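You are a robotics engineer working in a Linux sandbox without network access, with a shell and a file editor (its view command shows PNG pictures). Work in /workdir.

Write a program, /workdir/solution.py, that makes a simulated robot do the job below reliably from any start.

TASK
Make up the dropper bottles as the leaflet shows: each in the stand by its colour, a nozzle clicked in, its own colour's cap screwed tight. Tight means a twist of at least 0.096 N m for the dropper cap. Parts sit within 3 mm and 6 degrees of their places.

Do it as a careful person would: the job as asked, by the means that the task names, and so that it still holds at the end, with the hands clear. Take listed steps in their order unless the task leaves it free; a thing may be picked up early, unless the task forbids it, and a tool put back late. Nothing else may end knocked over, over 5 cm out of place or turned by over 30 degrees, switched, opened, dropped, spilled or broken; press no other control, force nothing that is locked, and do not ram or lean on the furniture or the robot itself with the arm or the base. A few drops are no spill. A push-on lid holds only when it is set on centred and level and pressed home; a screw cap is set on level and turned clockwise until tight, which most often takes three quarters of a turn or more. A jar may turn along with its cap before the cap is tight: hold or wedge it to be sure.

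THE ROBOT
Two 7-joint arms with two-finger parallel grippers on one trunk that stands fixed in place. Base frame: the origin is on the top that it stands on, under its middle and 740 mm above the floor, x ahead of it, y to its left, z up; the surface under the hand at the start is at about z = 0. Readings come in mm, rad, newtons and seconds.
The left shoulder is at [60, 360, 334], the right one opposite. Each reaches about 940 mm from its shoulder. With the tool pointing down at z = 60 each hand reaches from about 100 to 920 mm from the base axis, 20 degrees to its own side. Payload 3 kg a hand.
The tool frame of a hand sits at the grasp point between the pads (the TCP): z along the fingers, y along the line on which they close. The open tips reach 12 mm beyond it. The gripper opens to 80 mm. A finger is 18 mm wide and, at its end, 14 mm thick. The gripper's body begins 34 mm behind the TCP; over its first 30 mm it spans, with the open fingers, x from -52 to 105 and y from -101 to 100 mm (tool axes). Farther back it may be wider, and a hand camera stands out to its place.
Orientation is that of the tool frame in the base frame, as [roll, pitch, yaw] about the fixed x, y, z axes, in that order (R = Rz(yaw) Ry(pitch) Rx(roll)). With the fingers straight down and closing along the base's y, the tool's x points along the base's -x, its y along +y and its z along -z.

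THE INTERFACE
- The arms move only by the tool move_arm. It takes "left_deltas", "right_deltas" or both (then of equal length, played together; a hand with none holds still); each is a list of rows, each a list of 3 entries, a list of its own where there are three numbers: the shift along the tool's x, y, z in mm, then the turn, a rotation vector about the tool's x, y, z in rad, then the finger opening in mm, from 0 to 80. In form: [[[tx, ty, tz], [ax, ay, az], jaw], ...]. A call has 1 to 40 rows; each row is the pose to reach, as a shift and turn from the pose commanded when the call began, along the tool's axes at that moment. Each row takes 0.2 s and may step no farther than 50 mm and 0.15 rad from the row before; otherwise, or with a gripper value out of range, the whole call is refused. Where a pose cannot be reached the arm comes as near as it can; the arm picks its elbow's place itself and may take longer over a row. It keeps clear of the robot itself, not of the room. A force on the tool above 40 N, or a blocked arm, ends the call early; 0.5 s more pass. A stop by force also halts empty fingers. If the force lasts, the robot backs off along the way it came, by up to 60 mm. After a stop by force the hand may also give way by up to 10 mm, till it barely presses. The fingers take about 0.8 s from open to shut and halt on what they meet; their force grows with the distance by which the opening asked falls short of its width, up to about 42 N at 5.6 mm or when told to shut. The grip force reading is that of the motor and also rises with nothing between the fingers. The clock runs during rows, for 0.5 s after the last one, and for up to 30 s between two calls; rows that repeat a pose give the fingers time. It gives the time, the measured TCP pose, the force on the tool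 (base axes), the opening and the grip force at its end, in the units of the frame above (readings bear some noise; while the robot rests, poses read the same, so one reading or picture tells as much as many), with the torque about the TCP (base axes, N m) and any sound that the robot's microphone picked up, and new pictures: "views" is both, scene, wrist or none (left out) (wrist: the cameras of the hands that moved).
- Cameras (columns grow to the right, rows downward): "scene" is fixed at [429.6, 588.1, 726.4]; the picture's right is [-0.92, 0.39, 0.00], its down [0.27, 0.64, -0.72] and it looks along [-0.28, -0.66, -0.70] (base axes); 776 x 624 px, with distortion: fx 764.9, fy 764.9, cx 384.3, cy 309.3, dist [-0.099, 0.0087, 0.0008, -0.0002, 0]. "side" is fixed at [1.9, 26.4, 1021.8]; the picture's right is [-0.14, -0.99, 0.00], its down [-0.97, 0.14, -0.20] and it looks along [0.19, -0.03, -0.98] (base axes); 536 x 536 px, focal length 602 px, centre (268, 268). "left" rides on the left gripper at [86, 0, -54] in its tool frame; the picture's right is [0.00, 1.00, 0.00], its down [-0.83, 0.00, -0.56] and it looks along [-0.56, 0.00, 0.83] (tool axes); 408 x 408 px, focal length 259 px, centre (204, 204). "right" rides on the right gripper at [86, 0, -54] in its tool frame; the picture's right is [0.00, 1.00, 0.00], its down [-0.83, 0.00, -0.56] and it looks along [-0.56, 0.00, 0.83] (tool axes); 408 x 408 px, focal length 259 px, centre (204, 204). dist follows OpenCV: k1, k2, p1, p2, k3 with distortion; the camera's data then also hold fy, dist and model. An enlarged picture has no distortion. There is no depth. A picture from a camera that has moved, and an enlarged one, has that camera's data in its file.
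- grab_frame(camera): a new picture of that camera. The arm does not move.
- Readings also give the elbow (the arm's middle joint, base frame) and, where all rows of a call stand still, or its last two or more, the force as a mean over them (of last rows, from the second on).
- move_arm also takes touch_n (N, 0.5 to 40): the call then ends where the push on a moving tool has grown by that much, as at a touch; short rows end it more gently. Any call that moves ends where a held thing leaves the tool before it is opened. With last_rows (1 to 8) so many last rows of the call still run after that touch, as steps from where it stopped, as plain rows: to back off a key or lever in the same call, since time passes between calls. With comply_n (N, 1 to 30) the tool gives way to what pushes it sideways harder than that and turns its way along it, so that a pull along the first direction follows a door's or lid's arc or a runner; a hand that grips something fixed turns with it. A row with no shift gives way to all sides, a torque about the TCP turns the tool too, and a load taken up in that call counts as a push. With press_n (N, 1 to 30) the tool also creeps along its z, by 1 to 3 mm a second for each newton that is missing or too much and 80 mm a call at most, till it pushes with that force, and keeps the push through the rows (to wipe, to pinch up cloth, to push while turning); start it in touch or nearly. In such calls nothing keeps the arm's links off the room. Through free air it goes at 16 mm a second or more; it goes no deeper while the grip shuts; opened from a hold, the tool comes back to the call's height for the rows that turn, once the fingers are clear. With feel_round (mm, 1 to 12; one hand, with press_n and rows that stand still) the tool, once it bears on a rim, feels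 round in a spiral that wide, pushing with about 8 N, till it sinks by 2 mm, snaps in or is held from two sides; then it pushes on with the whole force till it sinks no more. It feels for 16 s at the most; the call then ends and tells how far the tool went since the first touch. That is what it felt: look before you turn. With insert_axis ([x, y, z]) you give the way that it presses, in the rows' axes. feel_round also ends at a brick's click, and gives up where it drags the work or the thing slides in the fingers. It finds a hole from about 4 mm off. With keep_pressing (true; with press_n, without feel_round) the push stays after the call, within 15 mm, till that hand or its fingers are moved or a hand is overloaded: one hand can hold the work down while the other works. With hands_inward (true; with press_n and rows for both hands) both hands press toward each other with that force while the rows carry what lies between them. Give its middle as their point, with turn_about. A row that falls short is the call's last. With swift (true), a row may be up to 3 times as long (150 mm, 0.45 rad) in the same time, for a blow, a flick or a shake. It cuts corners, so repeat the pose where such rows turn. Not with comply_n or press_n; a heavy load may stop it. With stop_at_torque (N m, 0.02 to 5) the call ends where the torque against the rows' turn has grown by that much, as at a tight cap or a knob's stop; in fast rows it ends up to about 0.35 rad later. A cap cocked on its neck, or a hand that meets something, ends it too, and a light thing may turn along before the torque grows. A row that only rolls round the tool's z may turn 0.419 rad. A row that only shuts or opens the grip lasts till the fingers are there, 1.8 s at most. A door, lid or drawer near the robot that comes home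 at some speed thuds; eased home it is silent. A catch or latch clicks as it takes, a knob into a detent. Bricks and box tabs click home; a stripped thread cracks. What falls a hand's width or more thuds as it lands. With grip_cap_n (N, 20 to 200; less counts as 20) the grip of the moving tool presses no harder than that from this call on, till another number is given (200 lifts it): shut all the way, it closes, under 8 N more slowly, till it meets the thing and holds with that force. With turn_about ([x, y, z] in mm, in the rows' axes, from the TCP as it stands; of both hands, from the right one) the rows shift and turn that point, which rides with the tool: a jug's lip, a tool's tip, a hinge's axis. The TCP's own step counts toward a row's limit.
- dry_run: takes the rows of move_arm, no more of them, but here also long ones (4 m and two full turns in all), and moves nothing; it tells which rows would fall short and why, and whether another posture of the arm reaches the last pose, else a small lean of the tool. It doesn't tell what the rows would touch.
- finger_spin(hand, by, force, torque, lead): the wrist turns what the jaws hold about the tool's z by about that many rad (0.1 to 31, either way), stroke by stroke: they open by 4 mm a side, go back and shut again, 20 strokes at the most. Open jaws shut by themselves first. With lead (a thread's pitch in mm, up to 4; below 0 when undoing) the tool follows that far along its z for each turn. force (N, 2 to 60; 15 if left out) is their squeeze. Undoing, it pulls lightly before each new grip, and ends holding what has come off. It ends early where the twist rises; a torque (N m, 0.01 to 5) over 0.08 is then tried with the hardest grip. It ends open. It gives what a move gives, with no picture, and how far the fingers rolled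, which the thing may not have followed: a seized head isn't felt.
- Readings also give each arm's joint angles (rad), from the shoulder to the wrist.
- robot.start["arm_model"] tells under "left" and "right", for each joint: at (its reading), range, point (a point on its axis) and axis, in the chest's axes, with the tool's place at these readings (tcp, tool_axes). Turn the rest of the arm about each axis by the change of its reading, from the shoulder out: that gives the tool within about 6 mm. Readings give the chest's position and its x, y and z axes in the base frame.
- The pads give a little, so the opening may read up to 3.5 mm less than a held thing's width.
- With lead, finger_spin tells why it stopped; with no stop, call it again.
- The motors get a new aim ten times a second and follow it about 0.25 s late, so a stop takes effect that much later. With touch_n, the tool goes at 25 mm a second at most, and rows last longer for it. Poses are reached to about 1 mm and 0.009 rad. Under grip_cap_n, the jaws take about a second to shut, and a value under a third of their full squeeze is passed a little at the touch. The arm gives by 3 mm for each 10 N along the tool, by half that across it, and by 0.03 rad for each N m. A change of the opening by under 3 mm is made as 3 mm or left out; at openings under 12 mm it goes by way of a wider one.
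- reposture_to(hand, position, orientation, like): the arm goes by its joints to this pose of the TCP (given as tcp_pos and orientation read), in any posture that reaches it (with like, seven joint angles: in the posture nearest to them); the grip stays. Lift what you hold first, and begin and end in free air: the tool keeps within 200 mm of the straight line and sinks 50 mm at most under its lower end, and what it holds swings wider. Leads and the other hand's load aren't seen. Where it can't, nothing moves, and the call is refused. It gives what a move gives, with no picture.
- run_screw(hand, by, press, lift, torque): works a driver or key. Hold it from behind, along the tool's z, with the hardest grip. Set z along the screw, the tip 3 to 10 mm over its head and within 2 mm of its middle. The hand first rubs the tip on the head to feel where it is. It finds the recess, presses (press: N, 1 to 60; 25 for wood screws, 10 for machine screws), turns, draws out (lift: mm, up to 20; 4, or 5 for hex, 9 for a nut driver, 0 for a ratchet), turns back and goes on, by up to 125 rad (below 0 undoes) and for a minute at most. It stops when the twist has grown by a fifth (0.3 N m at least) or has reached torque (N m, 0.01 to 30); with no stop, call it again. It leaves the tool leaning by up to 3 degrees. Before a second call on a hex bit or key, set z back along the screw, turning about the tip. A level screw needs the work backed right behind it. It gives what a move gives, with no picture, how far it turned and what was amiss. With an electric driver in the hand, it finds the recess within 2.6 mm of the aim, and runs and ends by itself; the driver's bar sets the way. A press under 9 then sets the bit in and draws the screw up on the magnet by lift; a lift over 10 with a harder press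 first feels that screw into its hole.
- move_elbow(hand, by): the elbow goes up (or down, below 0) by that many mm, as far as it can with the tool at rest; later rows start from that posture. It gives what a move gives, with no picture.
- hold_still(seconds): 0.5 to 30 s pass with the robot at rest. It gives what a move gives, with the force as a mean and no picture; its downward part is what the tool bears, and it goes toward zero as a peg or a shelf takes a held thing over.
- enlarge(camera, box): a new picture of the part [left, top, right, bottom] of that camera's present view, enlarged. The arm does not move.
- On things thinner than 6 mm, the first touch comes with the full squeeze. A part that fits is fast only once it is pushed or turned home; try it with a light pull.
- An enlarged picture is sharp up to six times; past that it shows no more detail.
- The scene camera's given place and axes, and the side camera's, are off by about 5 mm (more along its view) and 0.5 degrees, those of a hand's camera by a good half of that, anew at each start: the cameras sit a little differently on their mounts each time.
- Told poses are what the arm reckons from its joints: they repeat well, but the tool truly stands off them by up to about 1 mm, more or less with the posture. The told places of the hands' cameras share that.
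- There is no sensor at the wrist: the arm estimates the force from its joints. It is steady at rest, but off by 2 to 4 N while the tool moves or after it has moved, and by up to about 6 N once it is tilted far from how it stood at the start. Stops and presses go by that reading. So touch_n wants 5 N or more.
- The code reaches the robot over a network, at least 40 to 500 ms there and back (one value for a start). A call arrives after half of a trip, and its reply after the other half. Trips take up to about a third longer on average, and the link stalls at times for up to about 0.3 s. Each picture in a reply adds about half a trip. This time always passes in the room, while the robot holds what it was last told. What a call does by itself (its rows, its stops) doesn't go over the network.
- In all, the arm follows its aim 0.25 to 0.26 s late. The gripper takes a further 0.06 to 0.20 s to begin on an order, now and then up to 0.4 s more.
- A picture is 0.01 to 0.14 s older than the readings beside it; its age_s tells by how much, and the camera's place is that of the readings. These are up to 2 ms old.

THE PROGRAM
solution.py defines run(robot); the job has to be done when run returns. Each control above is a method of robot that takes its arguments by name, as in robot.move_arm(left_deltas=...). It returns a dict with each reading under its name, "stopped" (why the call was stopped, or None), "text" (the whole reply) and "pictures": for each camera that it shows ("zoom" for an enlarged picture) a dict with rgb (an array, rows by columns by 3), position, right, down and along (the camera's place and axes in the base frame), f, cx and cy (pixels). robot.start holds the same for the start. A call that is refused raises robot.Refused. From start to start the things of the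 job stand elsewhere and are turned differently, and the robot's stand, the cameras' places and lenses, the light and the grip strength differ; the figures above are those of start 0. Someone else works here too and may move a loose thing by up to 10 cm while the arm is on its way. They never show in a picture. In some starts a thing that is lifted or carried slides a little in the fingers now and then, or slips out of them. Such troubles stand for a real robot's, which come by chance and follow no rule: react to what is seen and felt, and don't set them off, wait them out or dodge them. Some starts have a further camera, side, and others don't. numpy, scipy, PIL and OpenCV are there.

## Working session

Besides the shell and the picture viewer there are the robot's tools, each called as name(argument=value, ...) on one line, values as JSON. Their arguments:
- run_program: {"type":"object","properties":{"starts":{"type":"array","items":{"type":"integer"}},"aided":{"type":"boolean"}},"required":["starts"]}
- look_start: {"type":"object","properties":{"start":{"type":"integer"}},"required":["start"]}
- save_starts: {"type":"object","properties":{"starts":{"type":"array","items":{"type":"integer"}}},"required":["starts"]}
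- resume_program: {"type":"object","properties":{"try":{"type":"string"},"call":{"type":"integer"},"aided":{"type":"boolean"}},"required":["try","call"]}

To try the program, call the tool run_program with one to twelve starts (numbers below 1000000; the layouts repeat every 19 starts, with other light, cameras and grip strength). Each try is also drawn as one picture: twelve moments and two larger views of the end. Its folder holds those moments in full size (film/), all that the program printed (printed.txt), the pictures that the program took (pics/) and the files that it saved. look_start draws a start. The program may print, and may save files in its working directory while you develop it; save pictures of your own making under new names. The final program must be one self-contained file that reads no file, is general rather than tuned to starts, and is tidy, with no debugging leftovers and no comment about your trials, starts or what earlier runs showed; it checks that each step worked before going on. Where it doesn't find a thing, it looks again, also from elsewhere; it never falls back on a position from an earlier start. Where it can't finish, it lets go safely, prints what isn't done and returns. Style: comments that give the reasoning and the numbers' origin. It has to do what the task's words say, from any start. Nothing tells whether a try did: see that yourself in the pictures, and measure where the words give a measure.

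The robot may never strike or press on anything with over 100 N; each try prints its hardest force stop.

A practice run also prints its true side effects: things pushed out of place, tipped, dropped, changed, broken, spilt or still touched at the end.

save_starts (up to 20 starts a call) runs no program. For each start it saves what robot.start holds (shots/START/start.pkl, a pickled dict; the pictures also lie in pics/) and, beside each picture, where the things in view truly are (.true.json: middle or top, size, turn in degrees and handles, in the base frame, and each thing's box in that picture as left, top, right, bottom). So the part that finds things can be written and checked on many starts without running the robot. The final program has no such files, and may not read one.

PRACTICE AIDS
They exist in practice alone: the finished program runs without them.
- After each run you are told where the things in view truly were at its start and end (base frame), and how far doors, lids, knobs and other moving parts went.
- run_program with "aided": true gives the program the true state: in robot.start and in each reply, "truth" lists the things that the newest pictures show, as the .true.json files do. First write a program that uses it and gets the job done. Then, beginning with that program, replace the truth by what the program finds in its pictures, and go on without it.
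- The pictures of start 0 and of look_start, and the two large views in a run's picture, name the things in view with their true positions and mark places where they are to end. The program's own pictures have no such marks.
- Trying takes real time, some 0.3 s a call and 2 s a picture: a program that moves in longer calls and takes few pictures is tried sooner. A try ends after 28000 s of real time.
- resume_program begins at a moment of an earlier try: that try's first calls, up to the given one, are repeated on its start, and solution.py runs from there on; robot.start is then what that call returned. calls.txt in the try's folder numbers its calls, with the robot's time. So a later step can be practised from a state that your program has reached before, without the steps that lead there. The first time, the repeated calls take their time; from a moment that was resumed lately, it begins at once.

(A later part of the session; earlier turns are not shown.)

```bash
cd /workdir && cat src/p7*.py
```

```text
# ---------------------------------------------------------------- the job

GRIP = 20.          # N: the least that can be asked; it holds every part, and does not squash the thin cap
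FIRM_GRIP = 32.     # N: lets the pads give a cap well over the twist at which they stop
THREAD_PITCH = 3.
CAP_CLEAR = 36.     # an opening that leaves 5 mm on each side of a cap
TOUCH = 10.         # N: well over the 2 to 4 N by which the force reading drifts
GIVE = 0.3          # mm by which the arm gives for each N along the tool
TWIST = 0.3         # N m: three times what counts as tight, and clear of the torque reading's noise
# Poses for looking over the table (x, y on the arm's own side, z, tilt); the second pair if the first is not enough.
LOOKOUTS = (((350, 360, 400, 0.55), (350, 80, 400, 0.42)), ((400, 240, 400, 0.55), (270, -30, 340, 0.4)))


def has_slid(before, now):
    """A held part is measured to 3 mm along the camera's view and to 0.04 rad; more than that is a slide."""
    distance, angle = apart(before, now)
    return distance > 4.2 or angle > 0.09


class Job:
    def __init__(self, robot):
        readings = dict(robot.start, whole=robot.start['pictures'])
        self.arms = [Arm(robot, name, readings) for name in ('left', 'right')]
        self.table = Table()
        self.failures = []      # tool poses at which a grasp has failed
        self.pending = set()    # the colours whose next part may be on its seat, but is not known to be home

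    # ------------------------------------------------------------ getting about

    def other(self, arm):
        return self.arms[arm is self.arms[0]]

    def idle(self, arm):
        """The other arm's blocks while it waits at home."""
        return self.other(arm).blocks(self.other(arm).home)

    def travel(self, arm, goal):
        if np.abs(goal - arm.joints).max() < 0.05:
            return
        other = self.other(arm)
        blocks = self.table.blocks() + other.blocks(other.joints) + (other.held.blocks() if other.load else [])
        legs, level = route(arm, goal, blocks)
        for joints, tools in legs:
            arm.trail.append(joints)
            try:
                arm.follow(tools) if level else arm.repose(joints)
            except Stopped:     # something unseen is there: go back, and keep away from now on
                self.table.bumps.append(post(arm.tool, 5, -5, 5))
                arm.follow(tools[np.abs(joints - arm.joints).sum(1).argmin()::-1])
                raise

    def park(self, arm):
        """If no way home is free from here, an empty hand goes back along the way it came until one is."""
        for joints in arm.trail[::-1] + [None]:
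            try:
                self.travel(arm, arm.home)
                break
            except Changed:
                if arm.load or joints is None:
                    raise
                arm.repose(joints[np.abs(joints - arm.joints).sum(1).argmin()::-1])
        arm.trail.clear()

    def clear(self):
        """From any state: both hands empty and at home."""
        for arm in self.arms:
            arm.load = arm.load if arm.opening > 3 else None
            arm.withdraw()
        for arm in sorted(self.arms, key=lambda arm: bool(arm.load)):
            if arm.load:
                self.put_down(arm)
            if self.table.leaflet is None and arm.tool[2, 3] < 390:     # nothing is known yet: straight up, over all
                arm.move(shift(-20, 0, 400 - arm.tool[2, 3]) @ arm.tool)
            self.park(arm)

    # ------------------------------------------------------------ looking

    def survey(self):
        views = []
        for lookouts in LOOKOUTS:
            for arm in self.arms:
                for x, y, z, tilt in lookouts:
                    self.travel(arm, arm.chain.solve([pointing_down(x, arm.side * y, z, tilt)])[0][0])
                    if arm.mount is MOUNT:
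                        arm.calibrate()
                    arm.grip(80)
                    views.append(arm.panorama())
                self.park(arm)
            try:
                self.table.read(views)
            except Trouble:
                if lookouts is LOOKOUTS[-1]:
                    raise
                continue
            for colour in sorted(self.pending):
                self.resume(colour)
            if not self.table.missing():
                return
        self.table.search(views)

    def measure_fixtures(self, arm, part):
        """Where the fingers will pass close by the stand or the holder, the survey is not exact enough."""
        for thing in self.table.fixtures:
            if thing.blocks()[0].distance(part.middle) < 40:
                blocks = blocks_of(self.table.things(thing))
                view = arm.look(part.middle, 70)
                thing.place, _ = fit([view], thing.shape, thing.place, (3, 3, 0, 0, 0, 0.02), 5, blocks)

    def measure_resting(self, part, views, radius=8):
        """Fit a resting part to the views of an approach. The newest has to show it, since it may have been moved."""
        blocks = blocks_of(self.table.things(part))
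        found = refit(views, part, blocks)
        match = score(views[-1:], found, blocks)
        if len(views) == 1:     # from close by, it may turn out to rest in another way
            better, other = identify(views, part.kind, part.colour, part.middle, self.table.things(part), radius)
            if better > match + 0.08:
                match, found = better, other
        if match < MATCH - 0.1:
            raise Trouble(f'the {part} is no longer where it was')
        turned = part.kind == 'cap' and found.axis @ part.axis < 0     # its outline is the same both ways round
        part.place, part.leans = found.place @ turn(Y * np.pi * turned), found.leans
        if part.kind == 'cap':
            part.place = right_way_round(views, part)

    def measure_held(self, holder, views):
        """Fit the holder's load. The pads fix it along their y, but it may have slid or swung between them."""
        part, axes = holder.held, holder.tool[:3, :3]
        blocks = finger_blocks(holder.tool, holder.opening)
        best = 0, None
        for x, z, swing in [(0, 0, 0), *itertools.product((0, -4, 4), (0, -5, 5), (0, -0.2, 0.2))]:
            start = holder.tool @ shift(x, 0, z) @ turn(Y * swing) @ inverse(holder.load[1])
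            place, match = fit(views, part.shape, start, (3, 1, 3, 0.02, 0.1, 0.02), 3, blocks, axes)
            best = max(best, (match, place), key=first)
            if match > 0.7 and not has_slid(part.place, place):
                break
        if best[0] < 0.4:
            raise Trouble(f'the {part} is not to be seen in the {holder.name} hand')
        return best[1]

    def check_hold(self, arm, planned):
        """Measure the arm's hold of its load. A part that has slid is not safe to put in; it is to be taken anew."""
        part, view = arm.load[0], arm.look(arm.held.middle, arm.held.shape.radius + 8)
        place, taken = self.measure_held(arm, [view]), arm.tool @ inverse(planned)
        if has_slid(taken, place):
            arm.load = part, inverse(place) @ arm.tool
            raise Changed(f'the {part} has slid in the {arm.name} hand')
        # One view tells depth poorly. It was taken to 0.3 mm, and if it has crept since, then downward.
        spread = (0.2, 0.5, 2, 0.005, 0.006, 0.005) if planned[2, 2] < -0.9 else (1, 0.5, 1, 0.005, 0.01, 0.005)
        place, _ = fit([view], part.shape, taken, spread, 3, finger_blocks(arm.tool, arm.opening), arm.tool[:3, :3])
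        return inverse(place) @ arm.tool

    def measure_seat(self, arm, kind, colour):
        """Where a part has to go: by the stand for a bottle, else by the bottle's neck or its nozzle."""
        seat, stand = self.table.seat(kind, colour), self.table.stand
        if kind == 'bottle':
            views = [arm.look(stand.middle, 125), arm.look(seat[:3, 3] + (0, 0, STAND_HEIGHT), 50)]
            place, blocks = stand.place, blocks_of(self.table.things(stand) + [arm.held])
            for reach in (7, 3):
                place, match = fit(views, STAND, place, FLAT, reach, blocks)
            if match < 0.4:
                raise Trouble('the stand is no longer where it was')
            stand.place = place
            return self.table.seat(kind, colour)
        below = STEPS[STEPS.index(kind) - 1]
        place = self.look_at_seat(arm, below, colour, self.table.seat(below, colour), 3, 0)
        if place is None:
            raise Trouble(f'the {colour} {below} is no longer in its place')
        return shift(*place[:2, 3] - seat[:2, 3]) @ seat

    def look_at_seat(self, arm, kind, colour, seat, aside, over, cocked=False):
        """The pose of a part that may be so far beside and over its seat; None if it does not show there.

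        A part that has fallen on the neck may sit there cocked by about 0.3 rad; that has to match better.
        """
        shape = NECK if kind == 'bottle' else SHAPES[kind]
        blocks = blocks_of(self.table.things(colour) + ([arm.held] if arm.load else []))
        if kind == 'nozzle':
            blocks.append(post(seat, NECK_RADIUS, -20, 0))
        view = arm.look(carry(seat, shape.middle + Z * over / 2), shape.radius + 8 + over / 2)
        # Rims and steps give edges that lie close behind each other in the picture, so several starts are tried.
        starts = [(shift(*ahead * view.camera[:2, 1], z) @ seat, 0) for z in range(0, over + 1, 4) for ahead in (0, -2, 2)]
        if cocked:
            mouth = shift(*seat[:2, 3], MOUTH)
            starts += [(mouth @ turn(0.27 * heading(angle)) @ shift(z=z) @ inverse(mouth) @ seat, 0.1)
                       for angle in np.arange(8) * np.pi / 4 for z in (5, 10)]
        best = 0, None
        for start, tilt in starts:
            place, match = fit([view], shape, start, (aside, aside, over, tilt, tilt, 0), 3, blocks)
            best = max(best, (match - tilt - abs(place[2, 3] - seat[2, 3]) / 200, place), key=first)
        # An empty pocket has edges that may pass for a neck, so the shoulder has to show the colour too.
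        empty = kind == 'bottle' and tints([view], carry(seat, ring(13, 60)))[COLOURS.index(colour)] < 0.2
        return best[1] if best[0] > 0.38 and not empty else None

    def look_at_cap(self, arm, colour):
        """The pose of the cap between the open fingers; None unless it stands upright and clear of both pads."""
        upright, gap = arm.tool @ inverse(top_hold('cap')), arm.opening / 2 - CAP_RADIUS
        view = arm.look(upright[:3, 3], CAP.radius + 14)
        blocks = blocks_of(self.table.things(colour)) + finger_blocks(arm.tool, arm.opening)
        best = 0, None
        for z, y in itertools.product((0, -4, 4), (0, -gap, gap)):      # it may hang on a pad and tip the bottle
            start = upright @ shift(0, y, z) @ turn(-X * y / 100)
            place, match = fit([view], CAP, start, (3, 3, 3, 0.02, 0.02, 0), 3, blocks)
            best = max(best, (match, place), key=first)
            if best[0] > 0.7 and y == gap:
                break
        match, place = best
        x, y, _ = carry(inverse(arm.tool) @ place, (0, 0, TOP_GRASP['cap'][0]))
        return place if match > 0.5 and abs(y) < gap - 1.8 and abs(x) < 5 else None

    # ------------------------------------------------------------ choosing what to do

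    def ways(self, part, uses, table):
        """The ways in which either arm can take a part, cheapest first. What has failed costs more, twice is out."""
        options, found = sorted(grasps(part, uses), key=lambda grasp: grasp.cost), []
        for start in range(0, len(options), 300):
            if len(found) > 30 and found[30].cost < options[start].cost:
                break
            for arm in self.arms:
                for way in ways_to_take(arm, part, options[start:start + 300], table.blocks(part) + self.idle(arm)):
                    gaps = (apart(part.place @ way.grasp.hold, tool) for tool in self.failures)
                    failed = sum(far < 10 and angle < 0.3 for far, angle in gaps)
                    if failed < 2:
                        found.append(way._replace(cost=way.cost + 3 * failed))
            found.sort(key=first)
        return found

    def seating(self, arm, kind, hold, colour):
        blocks = self.table.filled(kind).blocks(colour) + self.idle(arm)
        return way_to_seat(arm, kind, hold, self.table.seat(kind, colour), blocks)

    def direct(self, part, table):
        """The best way to put a part in without setting it down between: cost, way and colour; or None."""
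        best = np.inf, None, None
        ways = self.ways(part, DIRECT, table)
        for colour in self.table.takers(part):
            for way in ways:
                if way.cost + 1 > best[0]:
                    break
                fitter, hold = ((way.arm, way.grasp.hold) if way.grasp.use == 'fit' else
                                (self.other(way.arm), top_hold(part.kind)))
                best = min(best, (way.cost + self.seating(fitter, part.kind, hold, colour)[0], way, colour), key=first)
        return best if best[0] < np.inf else None

    def advance(self):
        """Do the next thing. Parts in tight spots are moved out first, before more is built up beside them."""
        table = self.table
        kind = STEPS[min(table.stage.values())]
        for part in table.parts:
            if not self.direct(part, table.filled(part.kind)) and (self.relocate(part) or self.unseat(part)):
                return
        due = [part for part in table.parts if part.kind == kind]
        if not due:
            raise Trouble(f'no loose {kind} is to be seen')
        plans = [(*plan, part) for part in due if (plan := self.direct(part, table))]
        if plans:
            _, way, colour, part = min(plans, key=first)
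            self.take(part, way)
            self.put_in(way.arm if way.grasp.use == 'fit' else self.hand_over(way.arm, colour), colour)
            return
        if not any(self.make_room(part) for part in due):
            self.failures.clear()
            raise Trouble(f'there is no way to take the {due[0]}')

    def make_room(self, part):
        """Move a loose part away that hinders the best grasp of this one. False if there is none to move."""
        bare = copy.copy(self.table)
        bare.parts = []
        plan = self.direct(part, bare)
        for way in [plan[1]] if plan else self.ways(part, ANY, bare)[:1]:
            needed = hand_blocks(part.place @ way.grasp.hold, way.grasp.opening)
            for other in self.table.parts:
                if other is not part and not ways_to_take(way.arm, part, [way.grasp], other.blocks()):
                    if self.relocate(other, needed):
                        return True
        return False

    def unseat(self, part):
        """Take open bottles out of the stand again if they bar the way to a fallen part. False if none do."""
        table, emptied = self.table, copy.copy(self.table)
< truncated lines 280-350 >
... goal[2, 3] + depth, 0)) @ arm.tool])
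        return arm.tool[2, 3] - goal[2, 3]

    def is_handy(self, part, table):
        """Whether a part can be put in with ease from where it rests, or be set upright if it is a lying bottle."""
        if part.kind == 'bottle' and part.axis[2] < 0.9:
            return any(way.cost < 8 for way in self.ways(part, ['fit'], table))
        plan = self.direct(part, table)
        return plan and plan[0] < (9 if part.kind == 'bottle' else 6)

    def good_places(self, arm, load, opening, others, needed):
        """Handy places for a load, each with the posture over it.

        They are clear of the other loose parts, and of the blocks that mark room needed for something else.
        """
        part, hold = load
        later = self.table.filled(part.kind)
        later.parts = others
        places = ways_to_put(arm, part, hold, opening, later.blocks() + self.idle(arm) + list(needed))
        for place, joints in itertools.islice(places, 48):
            if self.is_handy(part.at(place).laid_flat() if part.leans else part.at(place), later):
                yield place, joints

    def relocate(self, part, needed=()):
        """Move a part to a good place. False if there is no way to."""
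        others = [other for other in self.table.parts if other is not part]
        for uses in (['fit'], ['move']) if part.kind == 'bottle' else [ANY]:    # a bottle is best set upright at once
            ways = self.ways(part, uses, self.table)
            for way in sorted((way for arm in self.arms for way in [w for w in ways if w.arm is arm][:17:8]), key=first):
                load = as_set_down(part, way.grasp), way.grasp.hold
                if any(self.good_places(way.arm, load, way.grasp.opening, others, needed)):
                    self.take(part, way)
                    self.put_down(way.arm, needed)
                    return True
        return False

    def put_down(self, arm, needed=()):
        """Set the load down, and look where it has come to rest."""
        part, hold = arm.load
        self.park(self.other(arm))
        good = self.good_places(arm, arm.load, arm.opening + 12, self.table.parts, needed)
        free = ways_to_put(arm, part, hold, arm.opening + 12, self.table.blocks() + self.idle(arm))
        for place, joints in itertools.chain(itertools.islice(good, 12), itertools.islice(free, 24)):
            with contextlib.suppress(Changed):      # no way leads there
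                self.travel(arm, joints)
                left = self.lower(arm, place @ hold)
                break
        else:       # it is set down on whatever is under it, and is not to be taken in the same way again
            place = shift(z=-arm.held.lowest) @ arm.held.place
            self.failures += [place @ hold] * 2
            left = self.lower(arm, place @ hold)
        place = shift(z=max(left, 0)) @ place
        self.release(arm)
        arm.exit = arm.tool @ shift(z=-STANDOFF)
        arm.withdraw()
        part = part.at(place)
        self.table.parts.append(part)
        self.measure_resting(part, [arm.look(part.middle, part.shape.radius + 30)], 25)

    def hand_over(self, giver, colour):
        """The other hand takes the load by its top, again with three looks on the way in. Gives that hand."""
        taker, part = self.other(giver), giver.load[0]
        near = giver.tool[:3, 3], self.table.seat(part.kind, colour)[:3, 3]
        giving, taking, hold = meeting(giver, taker, near, self.table.blocks())
        width, views = TOP_GRASP[part.kind][1], []
        self.travel(giver, giving)
        taker.grip(width + 12)
        self.travel(taker, taking)
        taker.exit = taker.tool
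        for back in (STANDOFF, 45, 16):
            taker.move(giver.held.place @ hold @ shift(z=-back), 20, touch_n=TOUCH)
            views.append(taker.look(giver.held.middle, part.shape.radius + 5 + back / 10))
            giver.load = part, inverse(self.measure_held(giver, views)) @ giver.tool
        taker.settle(giver.held.place @ hold @ shift(z=-10), touch_n=TOUCH)
        taker.settle(giver.held.place @ hold, touch_n=TOUCH)
        self.close(taker, part, width)
        taker.load = giver.held.set_upright(), hold
        self.release(giver)
        for arm in (taker, giver):
            arm.exit = arm.tool @ shift(z=-60)
        taker.withdraw()
        giver.withdraw()
        self.park(giver)
        return taker

    # ------------------------------------------------------------ putting parts in

    def put_in(self, arm, colour):
        part, planned = arm.load
        kind = part.kind
        self.pending.add(colour)
        cost, spin, joints = self.seating(arm, kind, planned, colour)
        if not np.isfinite(cost):
            raise Trouble(f'the {arm.name} arm cannot bring the {part} to its seat')
        self.travel(arm, joints)
        for _ in range(3):
            seat = self.measure_seat(arm, kind, colour)
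            arm.load = part, self.check_hold(arm, planned)
            goal = seat @ spin @ arm.load[1]
            arm.exit = shift(z=HOVER[kind]) @ goal
            arm.settle(shift(z=ENTRY[kind]) @ goal, touch_n=TOUCH)
            if kind == 'nozzle':    # pressed askew, it would be forced out of the fingers
                self.check_hold(arm, planned)
                entered = self.press(arm)
            else:                   # a cap comes to rest on its thread, 8 mm over its seat
                entered = self.insert(arm, shift(z=8 * (kind == 'cap')) @ goal)
            if entered:
                self.release(arm)
                self.finish(arm, kind, colour, seat)
                return
            arm.withdraw()
        raise Trouble(f'the {part} does not go in')

    def insert(self, arm, goal):
        """Lower a bottle or a cap, on past the push by which the lead-in centres it. False if it has not entered.

        A cap has 0.6 mm of play round the nozzle's flange, which is about what the arm errs by. If it stays there,
        5 mm high, it is lifted and tried a little aside; dragged across, it would only tip the bottle.
        """
        for angle in np.arange(6) * 0.8 * np.pi:
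            left, aim = np.inf, shift(*0.9 * heading(angle) * (angle > 0)) @ goal
            arm.move(shift(z=arm.tool[2, 3] - goal[2, 3] + 3 * (angle > 0)) @ aim)
            for _ in range(4):
                before, left = left, self.lower(arm, aim)
                if left < 3.5:
                    return True
                if left > before - 1:
                    break
        return False

    def press(self, arm):
        """Push a nozzle down in steps of 2 mm, with the fingertips on its flange. False if it has not entered.

        It snaps in from 3 mm over its seat. On the neck's rim it stays over 5 mm, where the lead-in takes 20 N at most.
        """
        idle, arm.sounds = arm.force[2], ''
        for _ in range(30):
            stopped = arm.play([shift(z=-2) @ arm.tool])['stopped']
            arm.rest()
            push, height = arm.force[2] - idle, arm.tool[2, 3] - TIP - FLANGE_HEIGHT - MOUTH
            home = 'snap' in arm.sounds or height < 1
            if stopped or push > (20 if home else 23 if height > 5 else 45):
                break
        arm.play([shift(z=GIVE * max(push, 0)) @ arm.tool])
        if not home and 2.5 < height <= 5:      # the arm tells height to 2 mm
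            self.release(arm)
            raise Trouble('the nozzle does not click in')
        return home or height <= 5

    def screw(self, arm, colour, seat):
        """Screw a cap on, stroke by stroke. Gives its pose once it is tight, all the way down and clear of the pads."""
        blocks = self.table.blocks(colour) + self.idle(arm)
        tight, peels, turned, lowest = False, 0, 0., np.inf
        for _ in range(30):
            arm.grip(CAP_CLEAR)
            place = self.look_at_cap(arm, colour)
            if place is None:
                if peels == 6:
                    raise Trouble(f'the {colour} cap does not stand free between the fingers')
                tight, peels = False, peels + 1
                self.peel(arm, peels, blocks)
                continue
            height = place[2, 3] - seat[2, 3]
            if tight and height < 1.2:
                return place
            if height < lowest - 0.8:
                turned, lowest = 0., height
            elif turned > 4 * np.pi:    # a thread takes within one turn
                break
            back = free_roll(arm, blocks)[0]
            across = (arm.tool @ turn(-Z * back))[:3, 0]
            arm.roll(-back)
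            arm.settle(aimed(place[:3, 3] + Z * TOP_GRASP['cap'][0], -Z, across), touch_n=TOUCH)
            self.close(arm, 'cap', 2 * CAP_RADIUS)
            span = free_roll(arm, blocks)[1]
            # The height is good to half a mm, which is 1 rad of the thread.
            tight, turned = self.twist(arm, span, 2 * np.pi * height / THREAD_PITCH - 1), turned + span
        arm.grip(CAP_CLEAR)
        raise Trouble(f'the {colour} cap does not go down on its thread')

    def twist(self, arm, span, free):
        """Turn the cap by span at most, slowly after the free angle. True if the twist stops it twice at one angle.

        The square pocket keeps the bottle from turning; pressing down keeps the stand from turning.
        A stop takes effect a quarter of a second late, and a single one may be a jerk of the joints.
        """
        start, centre, stop, done, firm, tight = arm.joints[6], arm.tool[:2, 3], -1., 0., False, False
        for _ in range(16):
            stride, end = (0.2, min(free, span)) if done < min(free, span) - 0.2 else (0.03, span)
            count = min(int((end - done) / stride), 37)
            if count < 1:
                break
            if stride < 0.2 and not firm and done > free - 0.2:
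                arm.grip(0, FIRM_GRIP)
                firm = True
            rolls = np.r_[0, 0, 0, np.arange(1, count + 1) * stride]
            stopped = arm.step([turn(Z * roll) for roll in rolls], stop_at_torque=TWIST,
                               press_n=16 if firm else 8)['stopped']
            before, done = done, arm.chain.sense * (arm.joints[6] - start)
            if stopped and 'torque grew' in stopped:
                tight, stop = done - stop < 0.12, done
                if tight:
                    break
            elif stopped or done - before < rolls[-1] / 2:
                break
        # Take the push out, and set the bottle upright again: the hand gives way a little at each stop.
        arm.play([shift(*centre - arm.tool[:2, 3], GIVE * max(arm.force[2], 0)) @ arm.tool])
        return tight

    def peel(self, arm, attempt, blocks):
        """Free a pad on which the cap has caught: press the bottle into its pocket and shear sideways.

        The bottle tips by 7 mm before it bears on the pocket; the rest of the way builds up 15 to 25 N.
        A quarter turn of the open fingers then sets it upright again.
        """
        tool, slide = arm.tool, (17 if attempt < 3 else 21) * (-1) ** attempt
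        way = np.vstack([np.linspace(start, end, count + 1)[1:] for start, end, count in (
            ((0, 0, 0), (0, 0, 8), 3), ((0, 0, 8), (slide, 0, 8), 10), ((slide, 0, 8), (0, 0, 0), 5))])
        if arm.step([shift(*point) for point in way])['stopped']:
            arm.move(tool, 4)
        back = min(free_roll(arm, blocks)[0], np.pi / 2)
        arm.roll(-back)
        arm.roll(back)

    def finish(self, arm, kind, colour, seat):
        """With the open hand round a part on its seat: finish the step, draw back and see that the part is home."""
        if kind == 'cap':
            seat = shift(*self.screw(arm, colour, seat)[:2, 3] - seat[:2, 3]) @ seat
        arm.withdraw()
        place = self.look_at_seat(arm, kind, colour, seat, 1.5 if kind == 'bottle' else 0.7, 4)
        # The hand has felt it go home. The look, which tells height to 4 mm only, is for whether it has stayed there.
        if place is None or place[2, 3] - seat[2, 3] > 5.5:
            raise Trouble(f'the {colour} {kind} is not home')
        self.table.stage[colour] += 1
        self.pending.remove(colour)

    def resume(self, colour):
        """After trouble, a part that is not on the table may be on its seat: look, and finish it there."""
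        kind = STEPS[self.table.stage[colour]]
        tint = None if kind == 'nozzle' else colour
        if (kind, tint) not in self.table.missing():
            self.pending.remove(colour)
            return
        hold, (_, width), seat = top_hold(kind), TOP_GRASP[kind], self.table.seat(kind, colour)
        cost, spin, joints, arm = min(((*self.seating(arm, kind, hold, colour), arm) for arm in self.arms), key=first)
        if not np.isfinite(cost):
            raise Trouble(f'neither arm reaches the seat of the {colour} {kind}')
        arm.grip(width + 14)
        self.travel(arm, joints)
        place = self.look_at_seat(arm, kind, colour, seat, 2, 16, kind != 'bottle')
        if place is not None and angle_between(place[:3, 2], Z) > 0.12:     # cocked: it has to come off again
            self.table.parts.append(Thing(kind, place, tint, leans=True))
        elif place is not None:
            seat, arm.exit = shift(*place[:2, 3] - seat[:2, 3]) @ seat, arm.tool
            if kind != 'bottle':
                arm.settle(shift(z=place[2, 3] - seat[2, 3]) @ seat @ spin @ hold, touch_n=TOUCH)
            if kind == 'nozzle':
                self.close(arm, kind, width)
                entered = self.press(arm)
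                self.release(arm)
                if not entered:
                    raise Trouble(f'the nozzle on the {colour} bottle does not go in')
            self.finish(arm, kind, colour, seat)
        self.park(arm)

    def work(self):
        self.clear()
        self.survey()
        changes = 0
        for _ in range(24):     # nine parts, some of them moved first
            if not self.table.wanted():
                return
            try:
                self.advance()
            except Changed as change:
                changes += 1
                if changes > 4:
                    raise
                print(f'{change}; planning anew')
                self.clear()
        raise Trouble('the work does not get on')


def run(robot):
    job = Job(robot)
    attempts = Counter()        # by the number of parts that are left
    while job.table.wanted() and attempts[len(job.table.wanted())] < 8:
        attempts[len(job.table.wanted())] += 1
        try:
            job.work()
        except Trouble as trouble:
            print(f'{trouble}; looking again')
    for _ in range(3):
        try:
            job.clear()
            break
        except Trouble as trouble:
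            print(trouble)
    left = [f'{colour} {kind}' for colour in COLOURS for kind in STEPS[job.table.stage[colour]:]]
    print('Not done: ' + ', '.join(left) if left else 'All three bottles are made up.')
```

```bash
cd /workdir && sed -n '262,335p' runs/042_start47/log.txt | cut -c1-230; ls runs/042_start47 | head -30
```

```text
      446.4 l reposture_to   p=[319.9, 400.3, 610.2] F=[-0.4, -1.1, 1.2] Mz=-0.13 w=19.9  
PUT_IN t=446 real=349 right red
      449.4 r reposture_to   p=[331.8, 88.6, 131.2] F=[-2.7, 1.3, -0.5] Mz=0.12 w=10.5  
   look_at_seat neck #38 match=0.85 fits=3 d=[0.57 0.79 0.  ] w=[0. 0. 0.] at=[332.2   89.25   3.9 ]
CHECK_HOLD t=450 real=353 right
   measure_held nozzle #39 match=0.95 fits=1 d=[-1.33 -0.03  1.97] w=[ 0.   -0.03 -0.  ] at=[331.52  90.02 114.74]
      452.3 r move_arm 2 {'touch_n': 10.0} p=[332.0, 88.5, 109.9] F=[-1.8, 0.0, 0.6] Mz=0.18 w=10.5  
      454.1 r move_arm 1  p=[332.3, 89.6, 110.3] F=[-2.4, -0.1, 1.9] Mz=0.13 w=10.5  
CHECK_HOLD t=455 real=358 right
   measure_held nozzle #40 match=0.88 fits=1 d=[-1.54 -0.03  1.63] w=[-0.  0. -0.] at=[331.81  91.03  93.38]
PRESS t=455 real=358 right
      456.1 r move_arm 1  p=[332.3, 89.5, 107.9] F=[-3.3, 0.1, 3.1] Mz=0.15 w=10.9  
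      458.0 r move_arm 1  p=[332.2, 89.6, 106.0] F=[-4.0, -0.8, 2.2] Mz=0.15 w=10.9  
      459.8 r move_arm 1  p=[332.2, 89.6, 105.0] F=[-3.9, -1.0, 4.5] Mz=0.14 w=10.9  
      461.6 r move_arm 1  p=[332.3, 89.8, 104.7] F=[-4.3, -2.1, 8.7] Mz=0.11 w=10.9  
      463.5 r move_arm 1  p=[332.4, 90.5, 104.2] F=[-3.2, -2.5, 12.8] Mz=0.12 w=10.9  
      465.3 r move_arm 1  p=[332.8, 90.3, 103.4] F=[-3.8, -2.1, 14.1] Mz=0.09 w=10.9  
      467.2 r move_arm 1  p=[332.7, 90.6, 102.9] F=[-4.9, -3.0, 16.3] Mz=0.08 w=10.9  
      469.0 r move_arm 1  p=[332.8, 91.0, 102.4] F=[-4.6, -1.6, 18.8] Mz=0.06 w=10.9  
      470.9 r move_arm 1  p=[333.0, 91.2, 102.1] F=[-5.4, -3.2, 23.8] Mz=0.07 w=10.9  
      472.7 r move_arm 1  p=[333.3, 91.7, 101.8] F=[-6.2, -4.6, 27.9] Mz=0.07 w=10.9  
      474.6 r move_arm 1  p=[333.0, 90.9, 101.6] F=[-1.1, -1.6, 8.9] Mz=0.07 w=10.9  
   -> False
      475.7 r move_arm 3  p=[331.1, 87.5, 128.1] F=[-1.3, 0.4, -0.1] Mz=-0.07 w=10.9  
   look_at_seat neck #41 match=0.50 fits=3 d=[ 0.13 -0.58  0.  ] w=[0. 0. 0.] at=[331.76  87.88   3.9 ]
CHECK_HOLD t=477 real=386 right
   measure_held nozzle #42 match=0.99 fits=1 d=[-0.17  0.    0.  ] w=[-0.    0.08  0.  ] at=[331.34  87.04 113.13]
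      478.4 r move_arm 1 {'touch_n': 10.0} p=[332.1, 88.1, 109.7] F=[-1.9, 0.4, -0.4] Mz=-0.03 w=10.9  
      480.3 r move_arm 1  p=[331.3, 88.7, 109.8] F=[-2.8, 0.0, -1.0] Mz=-0.01 w=10.9  
      482.1 r move_arm 1  p=[331.4, 88.5, 110.3] F=[-1.3, -1.2, -0.9] Mz=-0.03 w=10.9  
      484.0 r move_arm 1  p=[331.6, 87.5, 109.8] F=[0.1, 0.3, -1.6] Mz=-0.09 w=10.9  
CHECK_HOLD t=485 real=394 right
   measure_held nozzle #43 match=0.97 fits=1 d=[0.03 0.04 0.11] w=[-0.    0.06  0.  ] at=[331.63  86.99  94.68]
PRESS t=485 real=394 right
      486.0 r move_arm 1  p=[331.7, 87.7, 108.1] F=[-0.7, 0.3, -1.5] Mz=0.07 w=10.9  
      487.8 r move_arm 1  p=[331.6, 87.4, 105.7] F=[-1.8, 0.2, 0.6] Mz=0.07 w=10.9  
      489.7 r move_arm 1  p=[331.7, 87.7, 104.0] F=[-3.4, -0.4, -0.4] Mz=0.09 w=10.9  
      491.5 r move_arm 1  p=[331.9, 87.8, 102.3] F=[-1.3, 0.0, 0.9] Mz=0.04 w=10.9  
      493.3 r move_arm 1  p=[332.0, 88.2, 102.1] F=[-1.4, 0.5, 4.5] Mz=0.02 w=10.9  
      495.2 r move_arm 1  p=[331.9, 88.8, 102.0] F=[-1.8, 1.1, 8.6] Mz=0.03 w=10.9  
      497.0 r move_arm 1  p=[332.0, 89.2, 101.6] F=[-2.9, 0.5, 12.7] Mz=0.04 w=10.9  
      498.9 r move_arm 1  p=[332.1, 89.2, 101.6] F=[-2.9, 0.6, 15.2] Mz=0.04 w=10.9  
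      500.7 r move_arm 1  p=[332.3, 89.4, 101.5] F=[-3.1, -0.5, 18.8] Mz=0.04 w=10.9  
      502.5 r move_arm 1  p=[332.5, 89.5, 100.9] F=[-4.2, -1.0, 24.1] Mz=-0.07 w=10.9  
      504.4 r move_arm 1  p=[332.4, 88.7, 101.0] F=[-0.5, 2.8, 5.8] Mz=-0.09 w=10.9  
   -> False
      505.6 r move_arm 3  p=[331.3, 86.4, 128.5] F=[-3.4, -0.9, -0.4] Mz=-0.09 w=10.9  
   look_at_seat neck #44 match=0.49 fits=3 d=[ 0.01 -0.38  0.  ] w=[0. 0. 0.] at=[331.64  88.09   3.9 ]
CHECK_HOLD t=507 real=418 right
   measure_held nozzle #45 match=0.92 fits=1 d=[-0.36  0.07  0.06] w=[ 0.  0. -0.] at=[331.16  86.74 113.12]
      508.3 r move_arm 1 {'touch_n': 10.0} p=[331.8, 88.2, 109.0] F=[-1.1, 0.0, -1.1] Mz=0.03 w=10.9  
CHECK_HOLD t=509 real=421 right
   measure_held nozzle #46 match=0.92 fits=1 d=[-0.41 -0.03  0.3 ] w=[ 0.    0.01 -0.  ] at=[331.53  88.5   94.26]
PRESS t=509 real=421 right
      510.3 r move_arm 1  p=[331.6, 88.2, 108.0] F=[-1.4, 0.1, -1.4] Mz=0.13 w=10.9  
      512.1 r move_arm 1  p=[331.5, 88.1, 105.5] F=[-4.9, -0.1, -0.5] Mz=0.19 w=10.9  
      514.0 r move_arm 1  p=[331.4, 87.9, 104.3] F=[-4.5, -0.6, -0.4] Mz=0.16 w=10.9  
      515.8 r move_arm 1  p=[331.5, 88.1, 102.1] F=[-2.1, 0.4, 2.0] Mz=0.07 w=10.9  
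      517.6 r move_arm 1  p=[331.9, 88.6, 101.4] F=[-2.7, -0.5, 3.2] Mz=0.0 w=10.9  
      519.5 r move_arm 1  p=[332.3, 89.3, 101.1] F=[-3.7, -0.6, 6.5] Mz=-0.01 w=10.9  
      521.3 r move_arm 1  p=[332.6, 89.6, 101.1] F=[-4.7, -1.5, 11.5] Mz=-0.01 w=10.9  
      523.2 r move_arm 1  p=[332.4, 89.7, 101.1] F=[-3.3, -2.1, 15.3] Mz=-0.01 w=10.9  
      525.0 r move_arm 1  p=[332.9, 90.1, 100.9] F=[-4.8, -2.9, 18.7] Mz=-0.03 w=10.9  
      526.9 r move_arm 1  p=[333.0, 90.5, 100.7] F=[-3.7, -2.2, 20.5] Mz=0.0 w=10.9  
      528.7 r move_arm 1  p=[333.0, 90.6, 100.5] F=[-4.0, -2.5, 23.0] Mz=0.0 w=10.9  
      530.5 r move_arm 1  p=[333.1, 90.3, 98.4] F=[-4.2, -3.1, 26.3] Mz=0.02 w=10.9  ['heard: snap']
      532.4 r move_arm 1  p=[333.0, 89.8, 98.1] F=[-1.1, 0.9, 7.5] Mz=0.04 w=10.9  
   -> True
      533.8 r move_arm 1 {'grip_cap_n': 200} p=[332.9, 89.7, 98.0] F=[-3.4, 1.4, -0.1] Mz=0.05 w=21.1  
      536.0 r move_arm 3  p=[330.3, 86.4, 127.3] F=[-2.0, 1.1, 0.6] Mz=-0.04 w=21.1  
   look_at_seat nozzle #47 match=0.93 fits=6 d=[1.23 1.82 1.13] w=[0. 0. 0.] at=[332.87  89.9   82.93]
TAKE t=537 real=454 nozzle at [ 339.37 -355.69    6.28] axis [-0.85 -0.46 -0.27] leans=False left give open=24 cost=0.3
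      541.6 r reposture_to   p=[319.6, -400.0, 610.3] F=[-0.6, -0.1, -1.7] Mz=0.02 w=21.1  
      545.1 l reposture_to   p=[333.3, -358.7, 129.4] F=[0.3, -0.6, 0.5] Mz=-0.13 w=19.9  
calls.txt
film
film.png
fit001.pkl
fit001_rest_nozzle.jpg
fit002.pkl
fit002_rest_nozzle.jpg
fit003.pkl
fit003_rest_nozzle.jpg
fit004.pkl
fit004_rest_nozzle.jpg
fit005.pkl
fit005_rest_cap.jpg
fit006.pkl
fit006_rest_cap.jpg
fit007.pkl
fit007_rest_cap.jpg
fit008.pkl
fit008_rest_cap.jpg
fit009.pkl
fit009_fixt_holder.jpg
fit010.pkl
fit010_rest_nozzle.jpg
fit011.pkl
fit011_rest_nozzle.jpg
fit012.pkl
fit012_rest_nozzle.jpg
fit013.pkl
fit013_rest_nozzle.jpg
fit014.pkl
```

```bash
cd /workdir && sed -n '276,352p' src/p7*.py
```

```text
    def unseat(self, part):
        """Take open bottles out of the stand again if they bar the way to a fallen part. False if none do."""
        table, emptied = self.table, copy.copy(self.table)
        colours = [colour for colour in COLOURS if table.stage[colour] == 1]
        for chosen in (chosen for count in range(4) for chosen in itertools.combinations(colours, count)):
            emptied.stage = table.stage | dict.fromkeys(chosen, 0)
            if ways := self.ways(part, ANY, emptied):
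                break
        else:
            return False
        for colour in chosen:
            bottle, table.stage[colour] = Thing('bottle', table.seat('bottle', colour), colour), 0
            table.parts.append(bottle)
            if not self.relocate(bottle, hand_blocks(part.place @ ways[0].grasp.hold, ways[0].grasp.opening)):
                table.parts.remove(bottle)
                table.stage[colour] = 1
                return False
        return bool(chosen)

    # ------------------------------------------------------------ handling parts

    def take(self, part, way):
        """Go in along the fingers and look three times on the way; grip the part and lift it."""
        arm, grasp, views = way.arm, way.grasp, []
        goal = part.place @ grasp.hold
        self.failures += [goal] * 2     # struck off again: one when the hand is there, one when the part is lifted
        self.park(self.other(arm))
        self.travel(arm, way.joints)
        arm.grip(grasp.opening)
        arm.exit = arm.tool
        self.measure_fixtures(arm, part)
        for back in (STANDOFF, 45, 16):
            arm.move(goal @ shift(z=-back), 20, touch_n=TOUCH)
            views.append(arm.look(part.middle, part.shape.radius + 5 + back / 10))
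            self.measure_resting(part, views)
            alike = [option for option in grasps(part, [grasp.use])
                     if abs(option.opening - arm.jaw) < 1.5 and turned_by(part.place @ option.hold, goal) < 0.15]
            ways = ways_to_take(arm, part, alike, self.table.blocks(part) + self.idle(arm))
            if not ways:
                raise Changed(f'the {part} cannot be taken as planned')
            grasp = min(ways, key=first).grasp
            goal = part.place @ grasp.hold
        arm.settle(goal @ shift(z=-10), touch_n=TOUCH)
        arm.settle(goal, touch_n=TOUCH)
        self.failures.pop()
        self.close(arm, part, grasp.width if grasp.use in DIRECT else None)
        self.table.parts.remove(part)
        arm.load, arm.exit = (as_set_down(part, grasp), grasp.hold), shift(z=LIFT) @ goal
        arm.withdraw()
        arm.rest()
        self.failures.pop()

    def close(self, arm, part, width):
        """Grip a part. The pads give, so the opening reads up to 3.5 mm less than its width."""
        opening = arm.jaw
        arm.grip(0, GRIP)
        if arm.opening < 4 or (width and not width - 3.5 < arm.opening < width + 1.5):
            arm.grip(opening)
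            raise Trouble(f'the {arm.name} hand did not get hold of the {part}')

    def release(self, arm):
        arm.load = None
        arm.grip(arm.opening + 10)

    def lower(self, arm, goal):
        """Lower the load until it touches, to 3 mm under the goal if the fingers can. Gives the height left."""
        depth = np.clip(placed([goal], finger_points(arm.opening))[..., 2].min() - SKIM, 0, 3)
        stride = max(2.5, (arm.tool[2, 3] - goal[2, 3]) / 30)       # slowly, since a stop comes a quarter second late
        stopped = arm.play(arm.line(shift(z=-depth) @ goal, stride), touch_n=8)['stopped']
        arm.rest()
        if not stopped and arm.tool[2, 3] > goal[2, 3] + 6:     # more than it gives without feeling a touch
            raise Changed(f'the {arm.name} arm does not get down')
        if not stopped:     # take the push out, or the hand would sink once it opens
            arm.play([shift(z=max(arm.tool[2, 3] - goal[2, 3] + depth, 0)) @ arm.tool])
        return arm.tool[2, 3] - goal[2, 3]
```

```bash
cd /workdir && cat src/p0*.py src/p1*.py src/p2*.py
```

```text
"""Make up three dropper bottles: bottles into the stand, nozzles clicked in, caps screwed tight.

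Lengths are in mm, angles in rad, forces in N. A pose is a 4 x 4 matrix in the base frame.
"""
import contextlib
import copy
import itertools
from collections import Counter, namedtuple

import cv2
import numpy as np
from scipy.optimize import least_squares
from scipy.spatial.transform import Rotation


class Trouble(Exception):
    """A step did not work; the caller may look again and retry."""


class Changed(Trouble):
    """The plan will not do, but nothing on the table has been disturbed."""


class Stopped(Trouble):
    """An arm has met something."""


def first(entry):
    return entry[0]
# ---------------------------------------------------------------- geometry

X, Y, Z = np.eye(3)


def unit(vector):
    return vector / np.linalg.norm(vector)


def shift(x=0., y=0., z=0.):
    place = np.eye(4)
    place[:3, 3] = x, y, z
    return place


def turn(vector):
    place = np.eye(4)
    place[:3, :3] = Rotation.from_rotvec(vector).as_matrix()
    return place


def aimed(position, z, x=None):
    """The pose at position with its z along z and its x as near to x as can be."""
    z = unit(np.asarray(z, float))
    x = np.asarray(x if x is not None else X if abs(z[0]) < 0.8 else Y, float)
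    x = unit(x - z * (x @ z))
    place = shift(*position)
    place[:3, :3] = np.c_[x, np.cross(z, x), z]
    return place


def heading(angle, rise=0.):
    return np.array([np.cos(angle) * np.cos(rise), np.sin(angle) * np.cos(rise), np.sin(rise)])


def inverse(place):
    return np.linalg.inv(place)


def carry(place, points):
    return np.asarray(points, float) @ place[:3, :3].T + place[:3, 3]


def rotation_of(place):
    return Rotation.from_matrix(place[..., :3, :3]).as_rotvec()


def turned_by(one, other):
    return np.arccos(np.clip(((one[:3, :3] * other[:3, :3]).sum() - 1) / 2, -1, 1))


def apart(one, other):
    """Distance and angle between two poses."""
    return np.linalg.norm(one[:3, 3] - other[:3, 3]), turned_by(one, other)


def angle_between(one, other):
    return np.arccos(np.clip(unit(one) @ unit(other), -1, 1))


def between(one, other, share):
    """The pose at that share of the straight way from one pose to the other."""
    step = inverse(one) @ other
    return one @ shift(*step[:3, 3] * share) @ turn(rotation_of(step) * share)


def ring(radius, z, half=None):
    """A circle round the z axis or, with half, an oblong with corners of that radius."""
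    angles = (np.arange(48) + 0.5) * np.pi / 24
    flat = np.c_[np.cos(angles), np.sin(angles)]
    corner = 0 if half is None else np.sign(flat) * (np.asarray(half) - radius)
    return np.c_[radius * flat + corner, np.full(48, z)]


def lathe(*profile):
    return np.vstack([ring(*section) for section in profile])


def corners(xs, ys, zs):
    return np.array(list(itertools.product(xs, ys, zs)), float)


class Block:
    """A box that the hands must miss; round its upright edges fully and it is a cylinder."""

    def __init__(self, place, half, rounding=0.):
        self.place, self.half, self.rounding = place, np.array(half, float), rounding

    def distance(self, points):
        out = np.abs((points - self.place[:3, 3]) @ self.place[:3, :3]) - self.half
        x, y = out[..., 0] + self.rounding, out[..., 1] + self.rounding
        side = np.hypot(np.maximum(x, 0), np.maximum(y, 0)) + np.minimum(np.maximum(x, y), 0) - self.rounding
        end = out[..., 2]
        return np.hypot(np.maximum(side, 0), np.maximum(end, 0)) + np.minimum(np.maximum(side, end), 0)


def post(place, radius, low, high):
    return Block(place @ shift(z=(low + high) / 2), (radius, radius, (high - low) / 2), radius)
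# ---------------------------------------------------------------- the things of the job
# All sizes were measured by fitting outlines to enlarged pictures of the parts.

COLOURS = ('red', 'yellow', 'blue')
STEPS = ('bottle', 'nozzle', 'cap')     # the parts, in the leaflet's order

# Nozzle: origin in the flange's underside, z toward the tip.
PLUG_RADIUS, PLUG_LENGTH, FLANGE_RADIUS, FLANGE_HEIGHT, NOZZLE_RADIUS, NOZZLE_TIP = 5.85, 7., 8.35, 2., 6.05, 26.
NOZZLE_RISE = -0.27             # of its axis when it lies on flange and tip
# Cap: origin in the middle, z toward the closed end.
CAP_RADIUS, CAP_HALF, CAP_BORE = 13., 21.5, 9.
# Bottle: origin in the middle of its foot. Its wall is clear, so what shows is the paint within.
BOTTLE_HALF, PAINT_HALF, BOTTLE_HEIGHT, NECK_RADIUS = 17., 16.25, 77.9, 8.55
# Stand: origin under its middle, x along the row of pockets, y from the dots to the pockets.
STAND_HALF, STAND_HEIGHT, PITCH, DOT_Y, POCKET_Y, POCKET_FLOOR = (105., 43.), 26., 64., -28., 9., 3.9
# Nozzle holder: origin under its middle, x along its three holes.
HOLDER_HALF, HOLDER_HEIGHT, HOLE_PITCH = (67.5, 25.), 16., 45.
# Leaflet: an A3 sheet that leans back; origin in the middle of its lower edge, x away from the robot.
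LEAFLET_HALF, LEAFLET_LENGTH, LEAFLET_LEAN = 210., 297., 0.52


class Shape:
    """A solid as convex pieces. Marks are convex too, but lie on it in plain view."""

    def __init__(self, pieces, marks=()):
        self.pieces, self.marks = list(pieces), list(marks)
        points = np.vstack(self.pieces + self.marks)
        self.middle = (points.min(0) + points.max(0)) / 2
        self.radius = np.linalg.norm(points - self.middle, axis=1).max()


NOZZLE = Shape([lathe((PLUG_RADIUS - 1, -PLUG_LENGTH), (PLUG_RADIUS, 1.2 - PLUG_LENGTH), (PLUG_RADIUS, 0)),
                lathe((FLANGE_RADIUS, 0), (FLANGE_RADIUS, FLANGE_HEIGHT)),
                lathe((NOZZLE_RADIUS, FLANGE_HEIGHT), (NOZZLE_RADIUS, 11), (2.45, 17)),
                lathe((2.45, 17), (1.35, NOZZLE_TIP))])
CAP = Shape([lathe((CAP_RADIUS - 0.5, -CAP_HALF), (CAP_RADIUS, 0.5 - CAP_HALF), (CAP_RADIUS, CAP_HALF - 1.6),
                   (CAP_RADIUS - 0.5, CAP_HALF - 0.5), (CAP_RADIUS - 1.6, CAP_HALF))])
NECK = Shape([lathe((8.8, 64.9), (8.8, 76))], [ring(6.9, BOTTLE_HEIGHT), ring(8, BOTTLE_HEIGHT)])     # thread and rim
BOTTLE = Shape([lathe((0.2, 0, PAINT_HALF - 3.3), (3.1, 3.3, PAINT_HALF), (3.1, 54.2, PAINT_HALF),
                      (0.7, 56.6, PAINT_HALF - 2.4)),
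                lathe((15.8, 56.6), (NECK_RADIUS, 65.5))], [lathe((NECK_RADIUS, 65.5), (NECK_RADIUS, BOTTLE_HEIGHT))])
STAND = Shape([lathe((1, 0, STAND_HALF), (1, STAND_HEIGHT, STAND_HALF))],
              [ring(7.5, STAND_HEIGHT) + (k * PITCH, DOT_Y, 0) for k in (-1, 0, 1)])
HOLDER = Shape([lathe((0.5, 0, HOLDER_HALF), (0.5, HOLDER_HEIGHT, HOLDER_HALF))])
LEAFLET = Shape([carry(turn(Y * LEAFLET_LEAN), corners([0], (-LEAFLET_HALF, LEAFLET_HALF), (0, LEAFLET_LENGTH)) - (4, 0, 0))])
SHAPES = {'nozzle': NOZZLE, 'cap': CAP, 'bottle': BOTTLE, 'stand': STAND, 'holder': HOLDER, 'leaflet': LEAFLET}


def resting(kind, spot, level, azimuth, rise):
    """A part's pose with its middle over the spot, its axis along that heading and its lowest point on the level."""
    part = Thing(kind, turn(Z * azimuth) @ turn(Y * (np.pi / 2 - rise)))
    return shift(*spot[:2] - part.middle[:2], level - part.lowest) @ part.place


class Thing:
    """leans: it does not lie or stand in its plain way, so its height and slant have to be measured too."""

    def __init__(self, kind, place, colour=None, leans=False):
        self.kind, self.place, self.colour, self.leans, self.shape = kind, place, colour, leans, SHAPES[kind]

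    def __str__(self):
        return f'{self.colour} {self.kind}' if self.colour else self.kind

    def at(self, place):
        return Thing(self.kind, place, self.colour)

    def set_upright(self):
        return self.at(shift(*self.middle[:2]))

    def laid_flat(self):
        return self.at(resting(self.kind, self.middle, 0, self.azimuth, NOZZLE_RISE if self.kind == 'nozzle' else 0))

    @property
    def middle(self):
        return carry(self.place, self.shape.middle)

    @property
    def axis(self):
        return self.place[:3, 2]

    @property
    def azimuth(self):
        return np.arctan2(self.axis[1], self.axis[0])

    @property
    def points(self):
        return carry(self.place, np.vstack(self.shape.pieces))

    @property
    def lowest(self):
        wall = (BOTTLE_HALF - PAINT_HALF) * np.hypot(*self.axis[:2]) * (self.kind == 'bottle')
        return self.points[:, 2].min() - wall

    def blocks(self):
        place = self.place
        if self.kind == 'nozzle':
            return [post(place, NOZZLE_RADIUS, -PLUG_LENGTH, 14), post(place, FLANGE_RADIUS, 0, FLANGE_HEIGHT),
                    post(place, 3, 14, NOZZLE_TIP)]
        if self.kind == 'cap':
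            return [post(place, CAP_RADIUS, -CAP_HALF, CAP_HALF)]
        if self.kind == 'bottle':
            return [Block(place @ shift(z=29), (BOTTLE_HALF, BOTTLE_HALF, 29), 4), post(place, 9, 58, BOTTLE_HEIGHT)]
        if self.kind == 'leaflet':      # the sheet, a little steeper to be safe, and its foot behind it
            return [Block(place @ turn(Y * (LEAFLET_LEAN - 0.03)) @ shift(55, 0, 150), (60, LEAFLET_HALF + 2, 155)),
                    Block(place @ shift(95), (100, LEAFLET_HALF + 2, 3))]
        half, height = (STAND_HALF, STAND_HEIGHT) if self.kind == 'stand' else (HOLDER_HALF, HOLDER_HEIGHT)
        return [Block(place @ shift(z=height / 2), (*half, height / 2))]


def blocks_of(things):
    return [block for thing in things for block in thing.blocks()]
```

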